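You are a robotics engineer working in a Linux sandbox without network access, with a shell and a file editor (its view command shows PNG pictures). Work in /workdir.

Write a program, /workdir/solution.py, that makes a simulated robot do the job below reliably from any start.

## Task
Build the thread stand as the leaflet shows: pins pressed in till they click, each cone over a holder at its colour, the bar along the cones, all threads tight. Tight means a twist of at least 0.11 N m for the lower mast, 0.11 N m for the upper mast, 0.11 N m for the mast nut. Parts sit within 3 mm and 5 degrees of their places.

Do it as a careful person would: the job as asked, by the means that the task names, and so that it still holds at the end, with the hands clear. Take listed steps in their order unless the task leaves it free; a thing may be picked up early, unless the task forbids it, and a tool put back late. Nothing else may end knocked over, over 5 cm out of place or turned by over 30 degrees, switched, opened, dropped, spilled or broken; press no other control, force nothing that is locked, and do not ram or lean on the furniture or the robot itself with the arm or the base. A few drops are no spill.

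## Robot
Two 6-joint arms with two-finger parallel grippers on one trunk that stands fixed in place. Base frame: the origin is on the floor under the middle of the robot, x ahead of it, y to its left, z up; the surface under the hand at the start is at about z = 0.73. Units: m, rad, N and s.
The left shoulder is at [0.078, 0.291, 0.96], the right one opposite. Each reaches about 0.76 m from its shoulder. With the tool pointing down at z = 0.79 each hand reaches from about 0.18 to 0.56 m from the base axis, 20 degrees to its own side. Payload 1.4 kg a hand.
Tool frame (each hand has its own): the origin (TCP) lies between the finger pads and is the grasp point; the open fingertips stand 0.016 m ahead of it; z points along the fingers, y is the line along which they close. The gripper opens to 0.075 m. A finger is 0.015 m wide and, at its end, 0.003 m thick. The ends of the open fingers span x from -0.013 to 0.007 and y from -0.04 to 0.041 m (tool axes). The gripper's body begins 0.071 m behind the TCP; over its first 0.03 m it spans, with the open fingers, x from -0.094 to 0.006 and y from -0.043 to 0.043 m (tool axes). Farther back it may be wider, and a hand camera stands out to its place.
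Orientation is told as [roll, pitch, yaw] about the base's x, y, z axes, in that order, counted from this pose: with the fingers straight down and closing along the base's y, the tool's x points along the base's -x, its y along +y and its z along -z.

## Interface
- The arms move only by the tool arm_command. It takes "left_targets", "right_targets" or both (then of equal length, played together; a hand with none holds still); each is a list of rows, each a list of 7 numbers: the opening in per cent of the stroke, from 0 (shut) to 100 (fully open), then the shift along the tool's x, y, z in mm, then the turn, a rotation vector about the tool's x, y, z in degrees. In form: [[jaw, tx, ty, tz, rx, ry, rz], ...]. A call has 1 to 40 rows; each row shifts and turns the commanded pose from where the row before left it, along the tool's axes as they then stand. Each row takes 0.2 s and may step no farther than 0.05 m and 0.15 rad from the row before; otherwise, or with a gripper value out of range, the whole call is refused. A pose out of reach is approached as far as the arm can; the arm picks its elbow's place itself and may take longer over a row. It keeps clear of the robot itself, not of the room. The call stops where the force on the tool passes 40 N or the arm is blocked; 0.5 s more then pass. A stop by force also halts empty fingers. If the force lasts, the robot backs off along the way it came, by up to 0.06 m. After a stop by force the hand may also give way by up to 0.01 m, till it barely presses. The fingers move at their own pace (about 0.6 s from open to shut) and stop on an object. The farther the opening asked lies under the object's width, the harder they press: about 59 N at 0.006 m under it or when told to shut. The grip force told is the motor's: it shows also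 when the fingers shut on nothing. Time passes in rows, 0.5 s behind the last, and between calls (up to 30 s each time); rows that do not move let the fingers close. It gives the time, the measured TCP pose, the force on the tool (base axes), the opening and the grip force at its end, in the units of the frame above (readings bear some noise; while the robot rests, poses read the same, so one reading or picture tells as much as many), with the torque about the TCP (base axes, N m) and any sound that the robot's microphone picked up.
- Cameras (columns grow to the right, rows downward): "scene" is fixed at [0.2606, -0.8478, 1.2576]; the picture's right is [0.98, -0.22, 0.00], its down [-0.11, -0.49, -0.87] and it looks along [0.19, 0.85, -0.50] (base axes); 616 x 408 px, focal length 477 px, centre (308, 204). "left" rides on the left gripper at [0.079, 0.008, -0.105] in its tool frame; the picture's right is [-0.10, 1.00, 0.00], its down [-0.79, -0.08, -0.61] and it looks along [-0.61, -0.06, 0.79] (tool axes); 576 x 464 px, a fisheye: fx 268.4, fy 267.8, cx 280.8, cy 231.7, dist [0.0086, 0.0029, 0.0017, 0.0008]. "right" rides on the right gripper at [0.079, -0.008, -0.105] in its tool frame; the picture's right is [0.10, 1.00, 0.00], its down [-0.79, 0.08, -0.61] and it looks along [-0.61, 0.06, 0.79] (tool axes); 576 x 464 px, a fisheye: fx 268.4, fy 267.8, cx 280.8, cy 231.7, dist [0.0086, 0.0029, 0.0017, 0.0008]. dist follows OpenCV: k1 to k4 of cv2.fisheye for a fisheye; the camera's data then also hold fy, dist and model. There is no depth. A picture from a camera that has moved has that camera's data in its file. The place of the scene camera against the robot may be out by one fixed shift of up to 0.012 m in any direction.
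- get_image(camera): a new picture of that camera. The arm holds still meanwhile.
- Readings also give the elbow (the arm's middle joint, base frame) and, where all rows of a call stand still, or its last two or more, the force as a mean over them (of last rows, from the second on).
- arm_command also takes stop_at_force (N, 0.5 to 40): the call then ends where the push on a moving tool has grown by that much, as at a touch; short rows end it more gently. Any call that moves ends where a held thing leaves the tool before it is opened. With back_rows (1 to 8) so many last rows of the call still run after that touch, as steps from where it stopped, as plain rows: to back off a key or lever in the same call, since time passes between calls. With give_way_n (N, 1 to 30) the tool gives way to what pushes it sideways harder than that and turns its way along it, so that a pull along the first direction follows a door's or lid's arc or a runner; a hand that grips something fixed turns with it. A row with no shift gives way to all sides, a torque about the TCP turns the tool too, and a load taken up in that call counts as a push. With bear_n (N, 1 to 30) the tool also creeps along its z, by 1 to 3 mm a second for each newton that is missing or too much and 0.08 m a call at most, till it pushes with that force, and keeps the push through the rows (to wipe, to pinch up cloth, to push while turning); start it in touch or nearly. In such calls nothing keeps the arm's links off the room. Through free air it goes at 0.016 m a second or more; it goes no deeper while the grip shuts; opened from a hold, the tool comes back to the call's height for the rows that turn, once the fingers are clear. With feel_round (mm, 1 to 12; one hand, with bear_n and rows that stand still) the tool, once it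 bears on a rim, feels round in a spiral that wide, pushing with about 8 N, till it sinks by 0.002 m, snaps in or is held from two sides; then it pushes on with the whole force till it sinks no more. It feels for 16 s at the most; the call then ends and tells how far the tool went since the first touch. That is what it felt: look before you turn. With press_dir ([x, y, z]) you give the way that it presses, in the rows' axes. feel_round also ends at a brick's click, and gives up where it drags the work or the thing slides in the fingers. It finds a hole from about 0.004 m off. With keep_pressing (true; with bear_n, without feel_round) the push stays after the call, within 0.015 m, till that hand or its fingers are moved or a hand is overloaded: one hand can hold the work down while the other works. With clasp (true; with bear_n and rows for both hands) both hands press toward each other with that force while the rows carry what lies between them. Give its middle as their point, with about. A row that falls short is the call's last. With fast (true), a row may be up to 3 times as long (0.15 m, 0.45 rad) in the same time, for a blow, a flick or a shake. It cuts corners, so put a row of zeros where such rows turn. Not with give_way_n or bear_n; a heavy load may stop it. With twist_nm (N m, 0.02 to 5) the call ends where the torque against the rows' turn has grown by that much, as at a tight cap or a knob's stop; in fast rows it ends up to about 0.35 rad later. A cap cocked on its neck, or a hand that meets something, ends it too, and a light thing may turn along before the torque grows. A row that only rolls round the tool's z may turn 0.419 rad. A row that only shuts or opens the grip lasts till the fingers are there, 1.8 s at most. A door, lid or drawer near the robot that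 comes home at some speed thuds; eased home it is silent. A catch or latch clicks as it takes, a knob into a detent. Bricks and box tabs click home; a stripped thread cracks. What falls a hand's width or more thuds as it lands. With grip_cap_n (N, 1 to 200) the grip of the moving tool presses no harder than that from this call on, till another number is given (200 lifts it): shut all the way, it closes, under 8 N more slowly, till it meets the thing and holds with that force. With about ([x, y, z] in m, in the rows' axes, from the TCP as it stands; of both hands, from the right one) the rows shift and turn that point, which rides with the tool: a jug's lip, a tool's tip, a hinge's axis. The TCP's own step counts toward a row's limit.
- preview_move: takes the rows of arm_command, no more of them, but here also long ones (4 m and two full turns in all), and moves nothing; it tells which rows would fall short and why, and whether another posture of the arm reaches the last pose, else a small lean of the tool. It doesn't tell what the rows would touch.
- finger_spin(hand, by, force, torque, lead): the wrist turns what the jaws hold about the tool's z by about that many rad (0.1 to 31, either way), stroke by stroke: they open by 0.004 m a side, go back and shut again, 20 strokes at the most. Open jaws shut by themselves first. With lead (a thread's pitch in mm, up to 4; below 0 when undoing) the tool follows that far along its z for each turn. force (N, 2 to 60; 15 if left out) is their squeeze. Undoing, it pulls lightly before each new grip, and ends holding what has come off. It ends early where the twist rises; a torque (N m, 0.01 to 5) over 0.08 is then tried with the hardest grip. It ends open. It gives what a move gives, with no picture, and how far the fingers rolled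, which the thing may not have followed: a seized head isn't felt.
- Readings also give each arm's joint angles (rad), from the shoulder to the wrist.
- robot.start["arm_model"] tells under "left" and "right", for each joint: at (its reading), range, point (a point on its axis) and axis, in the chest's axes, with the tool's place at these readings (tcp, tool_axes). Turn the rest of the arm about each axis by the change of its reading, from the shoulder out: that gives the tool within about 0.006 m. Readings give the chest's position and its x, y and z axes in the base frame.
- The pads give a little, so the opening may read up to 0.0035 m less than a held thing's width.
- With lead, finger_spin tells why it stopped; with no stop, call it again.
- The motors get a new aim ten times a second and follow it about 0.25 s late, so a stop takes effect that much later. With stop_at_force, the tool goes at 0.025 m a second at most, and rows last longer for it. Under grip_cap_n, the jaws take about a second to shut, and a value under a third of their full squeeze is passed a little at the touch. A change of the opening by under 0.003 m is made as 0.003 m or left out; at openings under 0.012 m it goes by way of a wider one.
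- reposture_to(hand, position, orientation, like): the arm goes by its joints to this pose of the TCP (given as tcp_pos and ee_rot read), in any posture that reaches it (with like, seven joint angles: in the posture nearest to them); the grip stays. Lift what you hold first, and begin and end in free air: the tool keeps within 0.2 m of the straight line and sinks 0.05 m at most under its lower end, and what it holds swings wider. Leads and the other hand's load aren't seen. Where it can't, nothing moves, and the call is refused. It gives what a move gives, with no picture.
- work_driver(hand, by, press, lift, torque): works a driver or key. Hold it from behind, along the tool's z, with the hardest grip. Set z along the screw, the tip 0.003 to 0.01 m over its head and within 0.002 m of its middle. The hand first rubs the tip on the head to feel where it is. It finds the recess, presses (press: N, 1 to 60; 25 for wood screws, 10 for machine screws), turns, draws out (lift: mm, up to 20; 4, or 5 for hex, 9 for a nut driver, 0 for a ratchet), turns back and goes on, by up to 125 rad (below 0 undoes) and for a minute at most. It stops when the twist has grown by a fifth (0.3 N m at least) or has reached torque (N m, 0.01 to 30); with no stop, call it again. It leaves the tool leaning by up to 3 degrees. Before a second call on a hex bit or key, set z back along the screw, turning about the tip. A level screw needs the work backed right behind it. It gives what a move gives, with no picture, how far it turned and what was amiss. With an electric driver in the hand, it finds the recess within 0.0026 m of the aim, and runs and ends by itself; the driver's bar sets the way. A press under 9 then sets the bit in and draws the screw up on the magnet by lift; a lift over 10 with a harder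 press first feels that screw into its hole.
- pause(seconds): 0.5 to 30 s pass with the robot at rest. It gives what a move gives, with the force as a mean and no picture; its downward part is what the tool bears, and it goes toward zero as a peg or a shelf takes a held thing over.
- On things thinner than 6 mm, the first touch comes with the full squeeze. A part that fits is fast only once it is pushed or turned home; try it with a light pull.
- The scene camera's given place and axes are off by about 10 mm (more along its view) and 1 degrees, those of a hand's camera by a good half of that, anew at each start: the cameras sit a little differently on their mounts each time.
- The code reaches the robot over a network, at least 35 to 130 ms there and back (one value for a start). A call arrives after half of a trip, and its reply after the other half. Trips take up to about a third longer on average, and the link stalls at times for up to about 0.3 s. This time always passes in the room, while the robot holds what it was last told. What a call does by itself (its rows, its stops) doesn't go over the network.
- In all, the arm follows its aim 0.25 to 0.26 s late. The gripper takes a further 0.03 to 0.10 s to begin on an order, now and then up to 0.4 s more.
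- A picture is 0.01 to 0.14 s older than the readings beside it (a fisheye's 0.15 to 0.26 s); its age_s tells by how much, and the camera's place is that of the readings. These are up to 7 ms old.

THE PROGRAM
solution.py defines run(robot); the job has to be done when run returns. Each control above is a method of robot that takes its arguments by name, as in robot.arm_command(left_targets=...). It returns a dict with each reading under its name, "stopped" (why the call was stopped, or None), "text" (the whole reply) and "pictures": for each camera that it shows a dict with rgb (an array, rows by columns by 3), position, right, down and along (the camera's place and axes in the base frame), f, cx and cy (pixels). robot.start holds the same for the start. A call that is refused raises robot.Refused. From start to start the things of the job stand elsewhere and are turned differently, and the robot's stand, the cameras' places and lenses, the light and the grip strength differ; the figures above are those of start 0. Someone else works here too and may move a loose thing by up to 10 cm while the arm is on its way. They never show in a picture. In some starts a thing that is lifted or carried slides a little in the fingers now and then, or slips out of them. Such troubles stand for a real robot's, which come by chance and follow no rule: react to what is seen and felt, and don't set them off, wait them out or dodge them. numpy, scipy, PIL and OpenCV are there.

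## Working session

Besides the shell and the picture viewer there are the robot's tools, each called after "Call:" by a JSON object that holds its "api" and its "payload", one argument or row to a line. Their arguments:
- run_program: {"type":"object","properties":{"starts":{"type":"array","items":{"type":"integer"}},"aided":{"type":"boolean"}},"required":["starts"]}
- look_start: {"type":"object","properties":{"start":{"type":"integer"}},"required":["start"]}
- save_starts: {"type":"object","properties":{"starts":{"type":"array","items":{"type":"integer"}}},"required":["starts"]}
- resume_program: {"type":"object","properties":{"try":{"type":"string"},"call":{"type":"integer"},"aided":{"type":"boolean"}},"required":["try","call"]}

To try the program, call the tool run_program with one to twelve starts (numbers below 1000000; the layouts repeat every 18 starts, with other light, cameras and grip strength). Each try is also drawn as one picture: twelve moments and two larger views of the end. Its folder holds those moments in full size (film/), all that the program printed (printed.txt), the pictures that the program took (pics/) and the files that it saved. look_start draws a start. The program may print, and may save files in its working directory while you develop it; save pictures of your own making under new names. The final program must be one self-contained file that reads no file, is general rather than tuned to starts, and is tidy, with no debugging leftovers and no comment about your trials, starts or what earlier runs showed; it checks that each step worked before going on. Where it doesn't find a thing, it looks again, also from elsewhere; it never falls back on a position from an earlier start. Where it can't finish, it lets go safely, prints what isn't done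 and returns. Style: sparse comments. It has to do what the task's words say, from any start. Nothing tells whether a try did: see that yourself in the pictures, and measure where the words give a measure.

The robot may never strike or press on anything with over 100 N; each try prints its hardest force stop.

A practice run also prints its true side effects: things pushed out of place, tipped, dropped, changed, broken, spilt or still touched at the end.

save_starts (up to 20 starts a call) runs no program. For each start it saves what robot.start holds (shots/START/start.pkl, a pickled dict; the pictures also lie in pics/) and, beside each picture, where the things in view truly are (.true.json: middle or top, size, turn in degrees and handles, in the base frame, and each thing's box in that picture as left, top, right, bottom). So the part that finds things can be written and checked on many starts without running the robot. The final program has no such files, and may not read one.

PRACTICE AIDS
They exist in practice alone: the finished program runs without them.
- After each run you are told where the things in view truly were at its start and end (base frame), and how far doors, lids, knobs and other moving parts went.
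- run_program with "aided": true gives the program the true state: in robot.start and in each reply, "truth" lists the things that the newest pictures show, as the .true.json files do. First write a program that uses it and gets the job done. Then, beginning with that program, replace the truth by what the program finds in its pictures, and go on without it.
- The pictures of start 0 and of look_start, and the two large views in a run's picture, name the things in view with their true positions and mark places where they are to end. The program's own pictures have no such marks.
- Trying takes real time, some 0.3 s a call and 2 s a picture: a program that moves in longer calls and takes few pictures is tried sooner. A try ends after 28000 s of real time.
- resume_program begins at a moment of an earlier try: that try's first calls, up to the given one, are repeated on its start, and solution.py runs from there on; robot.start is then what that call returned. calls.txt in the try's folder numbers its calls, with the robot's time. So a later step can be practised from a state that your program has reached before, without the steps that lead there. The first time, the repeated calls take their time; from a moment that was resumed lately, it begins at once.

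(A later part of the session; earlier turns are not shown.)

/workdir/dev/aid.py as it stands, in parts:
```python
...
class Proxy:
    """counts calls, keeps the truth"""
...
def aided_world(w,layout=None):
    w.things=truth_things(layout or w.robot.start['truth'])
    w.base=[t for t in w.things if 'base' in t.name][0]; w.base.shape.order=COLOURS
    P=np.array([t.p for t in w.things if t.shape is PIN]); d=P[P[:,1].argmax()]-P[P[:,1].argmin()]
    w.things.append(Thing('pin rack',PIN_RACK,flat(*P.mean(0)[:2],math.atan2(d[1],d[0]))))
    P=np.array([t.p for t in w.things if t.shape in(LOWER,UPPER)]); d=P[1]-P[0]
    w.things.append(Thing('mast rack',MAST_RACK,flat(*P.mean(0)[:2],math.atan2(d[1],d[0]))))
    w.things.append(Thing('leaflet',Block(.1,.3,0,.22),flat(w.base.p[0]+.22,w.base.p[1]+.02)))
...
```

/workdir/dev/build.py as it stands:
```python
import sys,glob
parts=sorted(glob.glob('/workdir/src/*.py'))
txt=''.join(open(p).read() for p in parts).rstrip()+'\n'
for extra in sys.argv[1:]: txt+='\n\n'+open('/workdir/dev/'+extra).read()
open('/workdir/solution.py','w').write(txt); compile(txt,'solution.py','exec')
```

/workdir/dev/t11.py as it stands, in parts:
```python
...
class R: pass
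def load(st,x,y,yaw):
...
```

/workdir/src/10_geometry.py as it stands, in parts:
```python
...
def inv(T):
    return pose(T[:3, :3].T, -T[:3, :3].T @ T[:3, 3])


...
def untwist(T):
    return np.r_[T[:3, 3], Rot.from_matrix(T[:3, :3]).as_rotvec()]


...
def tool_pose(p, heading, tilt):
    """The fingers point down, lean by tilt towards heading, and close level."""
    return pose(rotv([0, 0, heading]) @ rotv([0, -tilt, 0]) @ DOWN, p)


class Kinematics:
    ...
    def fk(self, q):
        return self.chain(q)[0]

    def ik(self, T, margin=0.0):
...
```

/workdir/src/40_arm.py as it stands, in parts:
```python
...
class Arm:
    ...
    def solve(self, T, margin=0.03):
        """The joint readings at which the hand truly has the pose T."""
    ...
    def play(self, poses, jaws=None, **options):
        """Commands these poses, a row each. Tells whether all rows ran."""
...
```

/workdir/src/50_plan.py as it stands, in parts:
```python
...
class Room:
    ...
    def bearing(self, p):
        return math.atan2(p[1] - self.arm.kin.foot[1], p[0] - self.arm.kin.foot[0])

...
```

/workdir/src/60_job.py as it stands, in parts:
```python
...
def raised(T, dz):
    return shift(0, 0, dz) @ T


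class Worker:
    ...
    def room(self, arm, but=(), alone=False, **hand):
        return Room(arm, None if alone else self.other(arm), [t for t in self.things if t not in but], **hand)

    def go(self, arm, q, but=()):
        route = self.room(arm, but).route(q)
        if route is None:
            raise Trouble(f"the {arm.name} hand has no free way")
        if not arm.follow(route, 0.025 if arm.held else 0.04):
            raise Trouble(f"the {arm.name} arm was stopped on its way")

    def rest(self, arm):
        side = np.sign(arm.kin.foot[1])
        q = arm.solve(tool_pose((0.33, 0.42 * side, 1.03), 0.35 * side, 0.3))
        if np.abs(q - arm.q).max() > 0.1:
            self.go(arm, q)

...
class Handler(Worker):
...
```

```bash
cd /workdir; cat > dev/t18.py <<'E'
from t11 import *
np.set_printoptions(precision=1,suppress=True,linewidth=200,floatmode='fixed')
r=R(); r.start=pickle.load(open('/workdir/shots/12/start.pkl','rb')); a=Arm(r,'left')
MM=np.r_[[1e3]*3,[1e3]*3]
out=pickle.load(open(f'/workdir/runs/013_start12/fr.pkl','rb'))
for o in out:
    pi,style,goal,before,c0,c,q=o
    if pi==1 and style in(2,3):
        A,B=a.kin.fk(c),a.kin.fk(q); print(style,(q-c)*1e3,untwist(inv(A)@B)*MM)
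for pi in range(3):
  for style in (2,3):
    E=np.array([untwist(inv(a.kin.fk(o[5]))@a.kin.fk(o[6]))*1e3 for o in out if o[0]==pi and o[1]==style]); print(pi,style,E.mean(0),E.std(0),np.diff(E,axis=0).std(0)/1.41)
E
cd dev; python3 t18.py
```

```text
2 [ -0.8   5.1 -11.3   3.3  -2.9  -2.2] [-1.8  0.1  0.3  2.4 -2.9  1.6]
2 [ -2.0  15.9 -20.5   7.1  -1.8  -0.9] [-0.3  0.9  3.2  0.5  2.5 -0.6]
2 [ -2.5  14.1 -19.4  18.5  -4.9  -1.7] [ 2.2  0.8  2.1  3.1 13.2 -0.2]
2 [  0.6   8.1 -22.9   9.4  -2.6  -1.3] [-3.9 -0.7 -0.4  3.0 -5.4  1.8]
2 [ -3.0  10.0 -10.4   7.8  -1.3  -2.2] [ 1.6  1.7  2.2 -0.7  7.4 -0.1]
2 [ 2.1  5.5 -6.9  7.1 -1.5 -3.0] [ 1.1 -1.4  0.9  2.9  5.8  4.5]
2 [ -2.1  12.0 -12.3   4.6  -4.7  -1.9] [0.8 0.6 2.9 3.3 4.2 0.3]
2 [ 3.1  7.3 -6.7  4.8  0.3 -0.8] [ 1.4 -1.7  1.8  1.7  5.5  3.1]
2 [  0.6  13.3 -12.7   5.1   1.3  -1.3] [ 1.4 -0.1  3.4 -0.9  5.7  1.7]
2 [ 0.9  2.6 -5.5 -0.5 -2.7 -1.2] [-1.3 -0.9  0.3  3.3 -3.3  1.9]
2 [ -0.5  12.8 -16.8   5.6  -2.5  -1.3] [-0.4 -0.1  2.6  2.2  1.6  0.9]
2 [-1.4  8.3 -9.9  5.6 -4.8 -4.7] [0.6 0.3 1.7 3.9 3.9 3.6]
2 [ -1.2   8.0 -20.7  12.3  -1.6  -1.0] [-2.3  0.4 -0.3  0.9 -0.4  0.1]
2 [ -1.1  10.2 -14.0   7.0  -4.5  -3.2] [0.1 0.1 1.9 3.8 3.2 2.4]
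2 [ -1.1   7.9 -16.9   5.5  -3.6  -3.2] [-2.4  0.2  0.6  2.9 -3.5  2.4]
2 [ -1.3   6.5 -12.0   8.0  -1.9  -1.6] [-0.4  0.5  0.6  1.0  2.5  0.7]
2 [-1.6  5.0 -6.1 -0.2 -4.6 -1.6] [-0.5  0.2  1.2  3.5 -1.4  0.4]
2 [ 1.3  5.7 -9.7  2.8  3.6 -1.3] [-1.0 -0.1  0.8 -2.8 -1.2  2.2]
2 [ -1.7   3.4 -14.9  10.1  -2.8  -1.1] [-2.3  0.6 -1.2  1.7 -1.4 -0.2]
2 [ -4.1   9.7 -11.8   4.7  -2.8  -4.2] [ 0.2  2.1  2.1 -0.0  2.6  1.1]
2 [ -2.5   8.3 -13.8  11.6  -3.9  -1.7] [ 0.4  0.9  0.9  2.3  6.0 -0.2]
2 [-1.0  5.6 -2.8 -2.7 -2.9 -0.9] [0.5 0.2 2.0 2.2 0.1 0.2]
3 [ 2.1  5.2 -1.8  2.3 -1.9 -3.5] [ 1.9 -1.4  1.8  3.2  5.7  5.0]
3 [-1.0  9.3 -3.3  1.3 -2.8 -2.2] [2.7 0.2 3.3 2.2 7.3 1.5]
3 [ -2.2   3.5 -10.4  -1.4  -1.5  -4.4] [-3.2  1.2 -0.0  0.1 -8.3  2.7]
3 [-0.6  4.8  3.5 -2.9  0.6 -4.3] [ 2.7  0.6  2.6 -1.0  5.4  3.9]
3 [-0.8  7.3 -9.7 11.1  0.8 -6.5] [ 1.6  0.9  1.1 -1.4  8.7  5.9]
3 [-1.3  3.7  5.7 -0.5 -1.8 -0.2] [ 3.7  0.5  2.3  0.9  8.9 -0.7]
3 [ 0.3  4.4 -7.0  2.6  2.5 -4.0] [-0.5  0.4  0.7 -2.2  0.0  4.3]
3 [-1.5  8.7 -4.2 -0.2 -2.0 -5.1] [1.7 0.8 2.9 1.1 4.3 4.0]
3 [-0.5  6.4 -7.0  2.8  1.0 -3.7] [ 0.4  0.7  1.5 -1.4  2.2  3.3]
3 [ 1.0  4.9 -1.6  3.1  4.7 -0.9] [ 2.0  0.2  1.6 -4.0  6.4  1.7]
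3 [ 0.1  6.5 -2.3  1.4  1.3 -1.9] [ 2.1  0.3  2.2 -1.3  5.7  2.0]
3 [ -1.2   6.6 -16.4   8.5  -1.0  -4.8] [-2.0  0.7 -0.0  0.2 -1.2  3.9]
3 [ 0.2  8.8 -1.5  0.3  2.1 -4.1] [ 3.1  0.5  3.3 -2.0  7.6  4.2]
3 [ -0.3   7.2 -12.8   4.3   2.2  -4.5] [-1.3  0.7  0.9 -2.4 -1.3  4.3]
3 [-0.7  7.2 -3.1  0.9 -2.0 -1.0] [1.9 0.1 2.4 1.5 5.0 0.4]
3 [ 0.6  1.6 -2.9 -5.5  3.7 -5.2] [-1.9  0.5  0.5 -3.2 -6.8  5.6]
3 [-2.4  3.1 -6.3  4.8 -4.0 -4.2] [-0.2  0.9  0.2  2.4  1.6  2.4]
3 [ -1.4  15.2 -17.6   5.5  -2.2  -1.4] [0.2 0.5 3.4 1.3 3.1 0.3]
3 [ 1.4  6.1 -4.5 -1.0  2.3 -4.1] [ 0.4 -0.3  1.9 -1.4  0.7  5.2]
3 [  1.9   8.4 -17.5  11.1   3.4  -4.2] [-1.1 -0.3  0.4 -2.2  2.0  5.6]
3 [  0.9   3.1 -15.7   8.7   3.0  -4.6] [-3.1  0.1 -1.4 -2.4 -3.9  5.3]
3 [ 2.5 12.7 -9.0 -4.2  1.7 -2.4] [ 0.4 -1.1  4.0 -0.1 -0.6  4.3]
0 2 [ 0.4 -0.0  1.0  0.5  1.4  0.6] [1.2 0.7 0.7 1.0 3.2 1.8] [1.1 0.6 0.7 0.9 3.2 1.8]
0 3 [-0.3 -0.1  1.4 -0.1  2.3  2.0] [1.2 0.6 0.9 1.2 3.6 1.8] [1.2 0.5 0.8 1.2 4.1 1.9]
1 2 [-0.3  0.2  1.3  1.8  2.0  1.3] [1.5 0.9 1.2 1.7 4.3 1.4] [1.7 0.9 1.3 2.0 4.8 1.6]
1 3 [ 0.5  0.3  1.6 -0.5  2.4  3.4] [2.0 0.6 1.3 1.9 4.7 1.8] [2.3 0.4 1.6 1.9 5.1 2.1]
2 2 [-2.1 -0.1  1.6 -0.6 -3.1  2.9] [0.8 0.5 0.7 1.4 2.8 2.5] [0.8 0.5 0.8 1.3 2.9 2.8]
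2 3 [-2.4 -0.1  1.6 -0.1 -4.3  2.4] [0.5 0.5 0.5 1.6 2.8 2.4] [0.6 0.4 0.6 1.5 3.3 2.7]
```

```bash
cd /workdir; cat > dev/t18.py <<'E'
from t11 import *
np.set_printoptions(precision=1,suppress=True,linewidth=200,floatmode='fixed')
r=R(); r.start=pickle.load(open('/workdir/shots/12/start.pkl','rb')); a=Arm(r,'left')
for st in(12,4):
 out=pickle.load(open(f'/workdir/runs/013_start{st}/fr.pkl','rb'))
 for pi in range(3):
  for styles in ((0,),(1,),(2,3)):
    D=np.array([o[2:] for o in out if o[0]==pi and o[1] in styles])[1:]*1e3; goal,before,c0,c,q=D.transpose(1,0,2)
    s=np.sign(goal-before); y=c-q; txt=''
    for name,X in(('s',s),('dc',c-c0),('c',c-c.mean(0)),('all',np.c_[s,c-c0])):
        X=np.c_[np.ones(len(s)),X,s if name in('dc','c') else s[:,:0]]; k=np.linalg.lstsq(X,y,rcond=None)[0]; res=y-X@k
        txt+=f' {name} {np.sqrt((res**2).sum(0)/(len(y)-X.shape[1]))}'
    print(st,pi,styles,txt)
    if styles==(2,3): print(np.corrcoef(y.T)[1:4,1:4].ravel())
E
cd dev; python3 t18.py
```

```text
12 0 (0,)  s [1.8 3.4 5.9 3.5 2.5 1.4] dc [1.5 2.8 3.7 2.6 2.5 1.4] c [2.2 3.3 4.2 3.0 2.5 1.4] all [1.5 2.8 3.7 2.6 2.5 1.4]
12 0 (1,)  s [1.5 3.0 3.6 4.9 2.8 2.6] dc [1.8 3.3 3.4 4.5 3.3 2.6] c [1.7 3.1 3.8 4.9 3.1 2.0] all [1.8 3.3 3.4 4.5 3.3 2.6]
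12 0 (2, 3)  s [1.6 3.5 5.7 3.6 1.3 1.8] dc [1.5 3.5 5.5 3.7 1.3 1.6] c [1.5 3.6 5.6 3.5 1.3 1.8] all [1.5 3.5 5.5 3.7 1.3 1.6]
[ 1.0 -0.8  0.5 -0.8  1.0 -0.7  0.5 -0.7  1.0]
12 1 (0,)  s [1.9 3.0 5.2 3.2 2.3 1.2] dc [2.0 2.0 6.5 3.3 2.5 1.3] c [1.2 3.0 5.1 3.9 2.0 1.6] all [2.0 2.0 6.5 3.3 2.5 1.3]
12 1 (1,)  s [2.0 4.8 4.1 4.4 3.7 2.4] dc [1.1 4.9 2.5 2.6 3.7 2.5] c [2.1 3.6 2.4 3.9 4.0 2.5] all [1.1 4.9 2.5 2.6 3.7 2.5]
12 1 (2, 3)  s [1.5 3.6 6.8 4.9 2.6 1.6] dc [1.3 3.6 6.6 4.6 2.6 1.7] c [1.4 3.4 6.3 4.7 2.7 1.6] all [1.3 3.6 6.6 4.6 2.6 1.7]
[ 1.0 -0.5  0.3 -0.5  1.0 -0.7  0.3 -0.7  1.0]
12 2 (0,)  s [2.5 3.1 2.8 3.3 1.9 4.0] dc [2.8 3.6 2.8 2.5 1.6 3.6] c [2.8 3.0 2.2 3.8 1.9 4.3] all [2.8 3.6 2.8 2.5 1.6 3.6]
12 2 (1,)  s [1.4 2.3 3.0 2.2 2.5 2.1] dc [1.5 2.6 3.4 1.6 2.4 1.9] c [1.2 2.3 2.3 2.2 2.3 2.7] all [1.5 2.6 3.4 1.6 2.4 1.9]
12 2 (2, 3)  s [1.5 2.5 2.4 2.7 1.5 2.1] dc [1.5 2.5 2.4 2.7 1.5 1.9] c [1.6 2.5 2.4 2.4 1.5 2.1] all [1.5 2.5 2.4 2.7 1.5 1.9]
[ 1.0 -0.4 -0.0 -0.4  1.0 -0.4 -0.0 -0.4  1.0]
4 0 (0,)  s [1.9 4.0 6.5 4.1 2.5 2.4] dc [1.7 3.9 5.5 3.8 1.6 2.1] c [1.8 3.1 5.7 4.5 2.4 2.6] all [1.7 3.9 5.5 3.8 1.6 2.1]
4 0 (1,)  s [2.2 2.4 4.5 3.0 2.7 2.5] dc [2.3 2.8 4.6 2.7 2.8 3.0] c [2.1 1.2 4.4 2.8 3.1 1.8] all [2.3 2.8 4.6 2.7 2.8 3.0]
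4 0 (2, 3)  s [1.2 2.8 4.5 3.1 1.9 2.0] dc [1.1 2.9 4.5 3.0 1.6 2.0] c [1.2 2.9 4.2 2.9 1.9 2.0] all [1.1 2.9 4.5 3.0 1.6 2.0]
[ 1.0 -0.6  0.4 -0.6  1.0 -0.6  0.4 -0.6  1.0]
4 1 (0,)  s [ 2.4  5.5 11.7  7.1  2.0  1.8] dc [ 1.8  5.1 10.8  7.9  1.3  1.4] c [ 1.9  5.7 10.4  7.3  1.6  1.8] all [ 1.8  5.1 10.8  7.9  1.3  1.4]
4 1 (1,)  s [1.1 3.8 6.2 5.7 1.9 2.9] dc [1.1 2.5 7.3 6.1 1.5 3.1] c [1.2 3.9 6.2 5.5 1.9 2.6] all [1.1 2.5 7.3 6.1 1.5 3.1]
4 1 (2, 3)  s [1.8 4.4 8.4 5.2 2.3 2.0] dc [1.8 4.6 8.4 5.3 2.4 2.1] c [1.8 4.1 7.9 5.1 2.3 2.0] all [1.8 4.6 8.4 5.3 2.4 2.1]
[ 1.0 -0.7  0.4 -0.7  1.0 -0.8  0.4 -0.8  1.0]
4 2 (0,)  s [1.9 3.5 2.9 2.4 2.2 4.1] dc [1.9 4.3 3.2 2.4 2.2 4.1] c [2.4 3.9 3.2 1.8 2.5 4.5] all [1.9 4.3 3.2 2.4 2.2 4.1]
4 2 (1,)  s [2.5 3.3 2.5 2.9 2.4 3.3] dc [2.7 2.3 2.3 2.8 1.9 3.8] c [2.1 3.4 2.6 2.9 2.7 3.0] all [2.7 2.3 2.3 2.8 1.9 3.8]
4 2 (2, 3)  s [2.0 3.0 3.6 2.6 1.3 2.5] dc [1.9 3.1 3.6 2.6 1.2 2.6] c [2.0 3.1 3.5 2.6 1.3 2.5] all [1.9 3.1 3.6 2.6 1.2 2.6]
[ 1.0 -0.7  0.0 -0.7  1.0 -0.4  0.0 -0.4  1.0]
```

```bash
cd /workdir; cat > dev/e6.py <<'E'
def run(robot):
    np.set_printoptions(precision=1,floatmode='fixed')
    w=Handler(Proxy(robot)); aided_world(w); a=w.left; out=[]
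    w.rest(w.right)
    T=tool_pose((.47,-.1,.95),w.room(a).bearing((.47,-.1)),.7); w.go(a,a.solve(T))
    def rep(tag):
        print(tag,(a.reading[:3,3]-a.command[:3,3])*1e3,(a.kin.ik(a.command)-a.q)*1e3,a.force)
    a.play([raised(a.command,-.005*k) for k in range(1,5)]); rep('down')
    for k in range(5): a.play([a.command]); rep('zero')
    for step,n,rows in((.0003,10,1),(.001,10,1),(.003,8,1),(.003,8,6)):
        for k in range(n): a.play([raised(a.command,-step*(j+1)/rows) for j in range(rows)]); rep(f'{step}/{rows}')
E
python3 dev/build.py aid.py e6.py
```

```text
(no output)
```

Call:
{"api": "run_program", "payload": {
  "starts": [12],
  "aided": true
}}

```text
start 12: the program ran to its end; ended at 48 s after 44 calls; force stops 0; side effects: none; picture: runs/014_start12/film.png
truly, at the start (base frame, m): cone stand base middle [0.455, 0.005, 0.749], turned 95.0 degrees; cone holder middle [0.261, 0.479, 0.748], turned 17.0 degrees; brown thread cone middle [0.378, -0.368, 0.785], turned 78.0 degrees; cone holder middle [0.262, 0.305, 0.748], turned 122.0 degrees; blue thread cone middle [0.248, -0.215, 0.785], turned 0.0 degrees; cone holder middle [0.258, 0.226, 0.748], turned 122.0 degrees; black thread cone middle [0.5, -0.25, 0.785], turned 138.0 degrees; cone holder middle [0.302, 0.135, 0.748], turned -122.0 degrees; red thread cone middle [0.338, -0.467, 0.785], turned 128.0 degrees; thread guide bar middle [0.321, -0.101, 0.736], turned -91.0 degrees; spool pin middle [0.337, 0.437, 0.776], turned 9.0 degrees; spool pin middle [0.344, 0.394, 0.776], turned 9.0 degrees; spool pin middle [0.351, 0.35, 0.776], turned 9.0 degrees; spool pin middle [0.358, 0.307, 0.776], turned 9.0 degrees; lower mast middle [0.489, 0.345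, 0.807], turned 20.0 degrees; upper mast middle [0.51, 0.289, 0.804], turned 20.0 degrees
truly, at the end (base frame, m): cone stand base middle [0.455, 0.005, 0.749], turned 95.0 degrees; cone holder middle [0.261, 0.479, 0.748], turned 17.0 degrees; brown thread cone middle [0.378, -0.368, 0.785], turned 78.0 degrees; cone holder middle [0.262, 0.305, 0.748], turned 122.0 degrees; blue thread cone middle [0.248, -0.215, 0.785], turned 0.0 degrees; cone holder middle [0.258, 0.226, 0.748], turned 122.0 degrees; black thread cone middle [0.5, -0.25, 0.785], turned 138.0 degrees; cone holder middle [0.302, 0.135, 0.748], turned -122.0 degrees; red thread cone middle [0.338, -0.467, 0.785], turned 128.0 degrees; thread guide bar middle [0.321, -0.101, 0.736], turned -91.0 degrees; spool pin middle [0.337, 0.437, 0.776], turned 9.0 degrees; spool pin middle [0.344, 0.394, 0.776], turned 9.0 degrees; spool pin middle [0.351, 0.35, 0.776], turned 9.0 degrees; spool pin middle [0.358, 0.307, 0.776], turned 9.0 degrees; upper mast middle [0.51, 0.289, 0.804], turned 20.0 degrees; mast nut middle [0.216, 0.071, 0.741], turned -104.0 degrees
5]
0.0003/1 [1.0 1.2 9.3] [  3.4   8.7  18.5 -20.5   0.5  -7.8] [ 1.7 -1.6  1.5]
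0.0003/1 [1.2 0.9 9.6] [  3.2   7.0  22.6 -22.9   0.4  -7.9] [ 0.8 -0.6  2.3]
0.0003/1 [1.1 0.9 9.9] [  3.1   7.4  23.1 -23.8   0.3  -8.0] [ 1.9 -0.9  1.7]
0.0003/1 [ 1.1  0.9 10.1] [  3.1   7.5  23.8 -24.6   0.3  -8.0] [0.8 0.0 2.6]
0.0003/1 [ 1.0  0.9 10.3] [  2.9   7.9  23.9 -25.0   0.2  -8.1] [ 0.6 -0.8  1.5]
0.0003/1 [ 1.0  0.9 10.5] [  2.9   8.0  24.6 -25.8   0.2  -8.1] [ 1.0 -0.4  1.7]
0.001/1 [0.5 1.1 8.6] [  2.5   9.4  15.1 -18.8  -0.1  -8.4] [ 0.5 -0.3  1.8]
0.001/1 [0.2 1.5 7.2] [  2.7   7.7  14.5 -20.4   0.1  -8.3] [0.4 0.2 1.2]
0.001/1 [0.2 1.5 7.6] [  2.7   7.9  15.8 -21.9   0.1  -8.3] [ 1.6 -0.8  1.5]
0.001/1 [0.4 1.5 7.3] [  3.0   9.2  11.2 -16.7   0.2  -8.1] [ 2.0 -1.1  2.3]
0.001/1 [0.4 1.5 7.9] [  3.0   7.5  17.7 -23.4   0.2  -8.1] [-4.1  4.6 -0.7]
0.001/1 [1.1 0.8 9.0] [  2.9   7.9  18.7 -19.9   0.2  -8.1] [-1.1  1.3  1.3]
0.001/1 [1.0 0.5 8.3] [  2.2   9.2  12.8 -13.2  -0.3  -6.4] [ 6.3 -6.2  2.9]
0.001/1 [0.3 0.8 6.6] [  1.3   9.3   7.3 -10.9  -1.6  -5.6] [ 1.6 -1.5  2.2]
0.001/1 [0.5 0.7 7.3] [  1.4   9.6   9.2 -12.0  -1.5  -5.5] [ 1.9 -0.9  1.7]
0.001/1 [0.7 0.8 7.8] [  1.8   9.5  11.4 -14.1  -1.2  -5.2] [ 0.4 -0.6  1.8]
0.003/1 [0.1 1.4 6.7] [  1.8  11.5   4.5 -11.3  -1.2  -5.2] [-3.7  4.0  0.4]
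0.003/1 [0.5 0.5 9.5] [  1.3  12.3  12.3 -15.9  -0.9  -4.9] [ 3.0 -2.4  2.4]
0.003/1 [-0.2  0.8  7.8] [  0.7  13.3   4.8 -11.4  -1.3  -5.3] [ 1.0 -1.3  1.9]
0.003/1 [0.4 0.2 9.8] [ 0.9 16.1  5.0 -8.4 -0.5 -4.4] [ 5.3 -4.9  1.9]
0.003/1 [ 0.3  0.3 10.8] [  0.9  17.5   6.5 -11.3  -0.5  -4.4] [ 1.1 -1.2  3.0]
0.003/1 [ 0.5  0.3 11.8] [  1.1  17.8  10.1 -15.2  -0.3  -4.2] [ 0.1 -0.1  2.0]
0.003/1 [ 0.2  0.2 12.4] [  0.6  20.0   8.1 -14.4  -0.7  -4.6] [ 1.7 -1.7  4.0]
0.003/1 [ 1.1  0.7 11.0] [  2.2  17.3   7.7 -12.3  -0.9  -4.9] [-2.4  2.6  2.0]
0.003/6 [-0.1  0.4 10.1] [  0.3  18.2   3.6 -11.1  -1.5  -5.6] [0.8 0.2 2.2]
0.003/6 [ 0.8  0.1 11.8] [  1.1  18.4   8.5 -13.2  -1.0  -5.0] [-0.1  0.2  2.0]
0.003/6 [ 1.0 -0.5 11.5] [  0.5  16.0  11.4 -13.7  -1.4  -5.4] [ 0.0 -1.1  2.4]
0.003/6 [ 1.1 -0.1 10.4] [  1.3  15.6   8.3 -11.2  -0.9  -4.9] [-2.4  0.8  1.2]
0.003/6 [ 0.9 -0.5 11.4] [  0.7  16.1  11.4 -14.8   0.1  -3.8] [ 1.0 -0.8  1.9]
0.003/6 [ 1.8 -1.2 11.4] [  0.7  12.3  17.6 -16.2  -0.9  -3.8] [0.1 0.5 1.9]
0.003/6 [ 1.4 -1.1 10.8] [  0.2  12.9  14.7 -14.9  -1.2  -4.2] [1.5 0.6 1.4]
0.003/6 [ 0.8 -0.5  8.6] [  0.2  10.1  13.8 -17.2  -1.2  -4.1] [-4.0  3.6  1.4]
```

```bash
cd /workdir; ls -la . src dev runs | head -120; wc -l src/*.py dev/*.py
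```

```text
.:
total 92
drwxr-xr-x  9 agent agent  4096 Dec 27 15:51 .
drwxr-xr-x 22 root  root   4096 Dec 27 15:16 ..
drwxr-xr-x  2 agent agent  4096 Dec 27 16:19 dev
drwxr-xr-x  2 agent agent  4096 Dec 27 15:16 pics
drwxr-xr-x 20 agent agent  4096 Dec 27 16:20 runs
drwxr-xr-x 20 agent agent  4096 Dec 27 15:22 shots
-rw-r--r--  1 agent agent 50960 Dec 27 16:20 solution.py
drwxr-xr-x  2 agent agent  4096 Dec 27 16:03 src
drwxr-xr-x  3 agent agent  4096 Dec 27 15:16 start0
drwxr-xr-x  2 agent agent  4096 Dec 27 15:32 v

dev:
total 624492
drwxr-xr-x 2 agent agent      4096 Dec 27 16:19 .
drwxr-xr-x 9 agent agent      4096 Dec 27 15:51 ..
-rw-r--r-- 1 agent agent      4037 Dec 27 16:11 aid.py
-rw-r--r-- 1 agent agent       271 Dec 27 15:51 build.py
-rw-r--r-- 1 agent agent      1166 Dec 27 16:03 e1.py
-rw-r--r-- 1 agent agent      1084 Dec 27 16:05 e2.py
-rw-r--r-- 1 agent agent      3072 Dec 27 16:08 e3.py
-rw-r--r-- 1 agent agent      1120 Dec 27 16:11 e4.py
-rw-r--r-- 1 agent agent      1939 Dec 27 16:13 e5.py
-rw-r--r-- 1 agent agent       666 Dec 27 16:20 e6.py
-rw-r--r-- 1 agent agent      1131 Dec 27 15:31 exp1.py
-rw-r--r-- 1 agent agent      1468 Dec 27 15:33 exp2.py
-rw-r--r-- 1 agent agent      1638 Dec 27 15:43 exp3.py
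-rw-r--r-- 1 agent agent 319782168 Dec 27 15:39 fits.pkl
-rw-r--r-- 1 agent agent 319528183 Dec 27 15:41 fits2.pkl
-rw-r--r-- 1 agent agent      2127 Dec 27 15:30 kin.py
-rw-r--r-- 1 agent agent      2420 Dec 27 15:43 kin2.py
-rw-r--r-- 1 agent agent      1739 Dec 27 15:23 lay.py
-rw-r--r-- 1 agent agent      3043 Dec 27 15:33 lib0.py
-rw-r--r-- 1 agent agent       613 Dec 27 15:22 mont.py
-rw-r--r-- 1 agent agent       832 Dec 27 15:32 show.py
-rw-r--r-- 1 agent agent       404 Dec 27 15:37 t1.py
-rw-r--r-- 1 agent agent       668 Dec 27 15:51 t10.py
-rw-r--r-- 1 agent agent      2056 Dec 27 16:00 t11.py
-rw-r--r-- 1 agent agent       877 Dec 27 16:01 t12.py
-rw-r--r-- 1 agent agent       698 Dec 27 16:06 t13.py
-rw-r--r-- 1 agent agent       703 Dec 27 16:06 t14.py
-rw-r--r-- 1 agent agent       918 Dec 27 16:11 t15.py
-rw-r--r-- 1 agent agent       537 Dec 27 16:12 t16.py
-rw-r--r-- 1 agent agent       773 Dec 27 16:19 t17.py
-rw-r--r-- 1 agent agent       842 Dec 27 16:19 t18.py
-rw-r--r-- 1 agent agent      2281 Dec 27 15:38 t2.py
-rw-r--r-- 1 agent agent      2224 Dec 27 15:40 t3.py
-rw-r--r-- 1 agent agent      1155 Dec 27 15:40 t4.py
-rw-r--r-- 1 agent agent      3246 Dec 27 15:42 t5.py
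-rw-r--r-- 1 agent agent       617 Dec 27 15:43 t6.py
-rw-r--r-- 1 agent agent      1026 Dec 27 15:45 t7.py
-rw-r--r-- 1 agent agent      1809 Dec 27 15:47 t8.py
-rw-r--r-- 1 agent agent      1738 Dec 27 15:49 t9.py
-rw-r--r-- 1 agent agent      5623 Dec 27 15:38 vis.py

runs:
total 80
drwxr-xr-x 20 agent agent 4096 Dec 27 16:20 .
drwxr-xr-x  9 agent agent 4096 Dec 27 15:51 ..
drwxr-xr-x  3 agent agent 4096 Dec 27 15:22 002_start1
drwxr-xr-x  4 agent agent 4096 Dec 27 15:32 003_start0
drwxr-xr-x  4 agent agent 4096 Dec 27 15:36 004_start12
drwxr-xr-x  4 agent agent 4096 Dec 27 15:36 004_start9
drwxr-xr-x  4 agent agent 4096 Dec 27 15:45 005_start12
drwxr-xr-x  4 agent agent 4096 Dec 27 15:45 005_start3
drwxr-xr-x  4 agent agent 4096 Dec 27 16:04 006_start12
drwxr-xr-x  4 agent agent 4096 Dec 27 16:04 006_start9
drwxr-xr-x  4 agent agent 4096 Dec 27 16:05 007_start12
drwxr-xr-x  4 agent agent 4096 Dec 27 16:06 008_start12
drwxr-xr-x  4 agent agent 4096 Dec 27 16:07 009_start12
drwxr-xr-x  4 agent agent 4096 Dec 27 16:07 009_start9
drwxr-xr-x  4 agent agent 4096 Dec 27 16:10 010_start12
drwxr-xr-x  3 agent agent 4096 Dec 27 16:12 011_start12
drwxr-xr-x  4 agent agent 4096 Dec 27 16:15 012_start12
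drwxr-xr-x  4 agent agent 4096 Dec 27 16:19 013_start12
drwxr-xr-x  4 agent agent 4096 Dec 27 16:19 013_start4
drwxr-xr-x  4 agent agent 4096 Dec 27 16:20 014_start12

src:
total 68
drwxr-xr-x 2 agent agent  4096 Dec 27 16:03 .
drwxr-xr-x 9 agent agent  4096 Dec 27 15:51 ..
-rw-r--r-- 1 agent agent  4660 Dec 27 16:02 10_geometry.py
-rw-r--r-- 1 agent agent  9281 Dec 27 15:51 20_shapes.py
-rw-r--r-- 1 agent agent  9938 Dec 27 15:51 30_vision.py
-rw-r--r-- 1 agent agent 12965 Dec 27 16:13 40_arm.py
-rw-r--r-- 1 agent agent  3994 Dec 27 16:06 50_plan.py
-rw-r--r-- 1 agent agent  5417 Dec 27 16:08 60_job.py
   143 src/10_geometry.py
   194 src/20_shapes.py
   199 src/30_vision.py
   266 src/40_arm.py
    84 src/50_plan.py
   117 src/60_job.py
    73 dev/aid.py
     5 dev/build.py
    23 dev/e1.py
    19 dev/e2.py
    53 dev/e3.py
    17 dev/e4.py
    28 dev/e5.py
    11 dev/e6.py
    21 dev/exp1.py
    28 dev/exp2.py
    24 dev/exp3.py
    46 dev/kin.py
    47 dev/kin2.py
    34 dev/lay.py
    55 dev/lib0.py
    13 dev/mont.py
    12 dev/show.py
     8 dev/t1.py
    12 dev/t10.py
    41 dev/t11.py
    17 dev/t12.py
    14 dev/t13.py
    14 dev/t14.py
    14 dev/t15.py
     9 dev/t16.py
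    12 dev/t17.py
    14 dev/t18.py
    42 dev/t2.py
    36 dev/t3.py
    25 dev/t4.py
    42 dev/t5.py
    13 dev/t6.py
    18 dev/t7.py
    30 dev/t8.py
    30 dev/t9.py
   100 dev/vis.py
  2003 total
```

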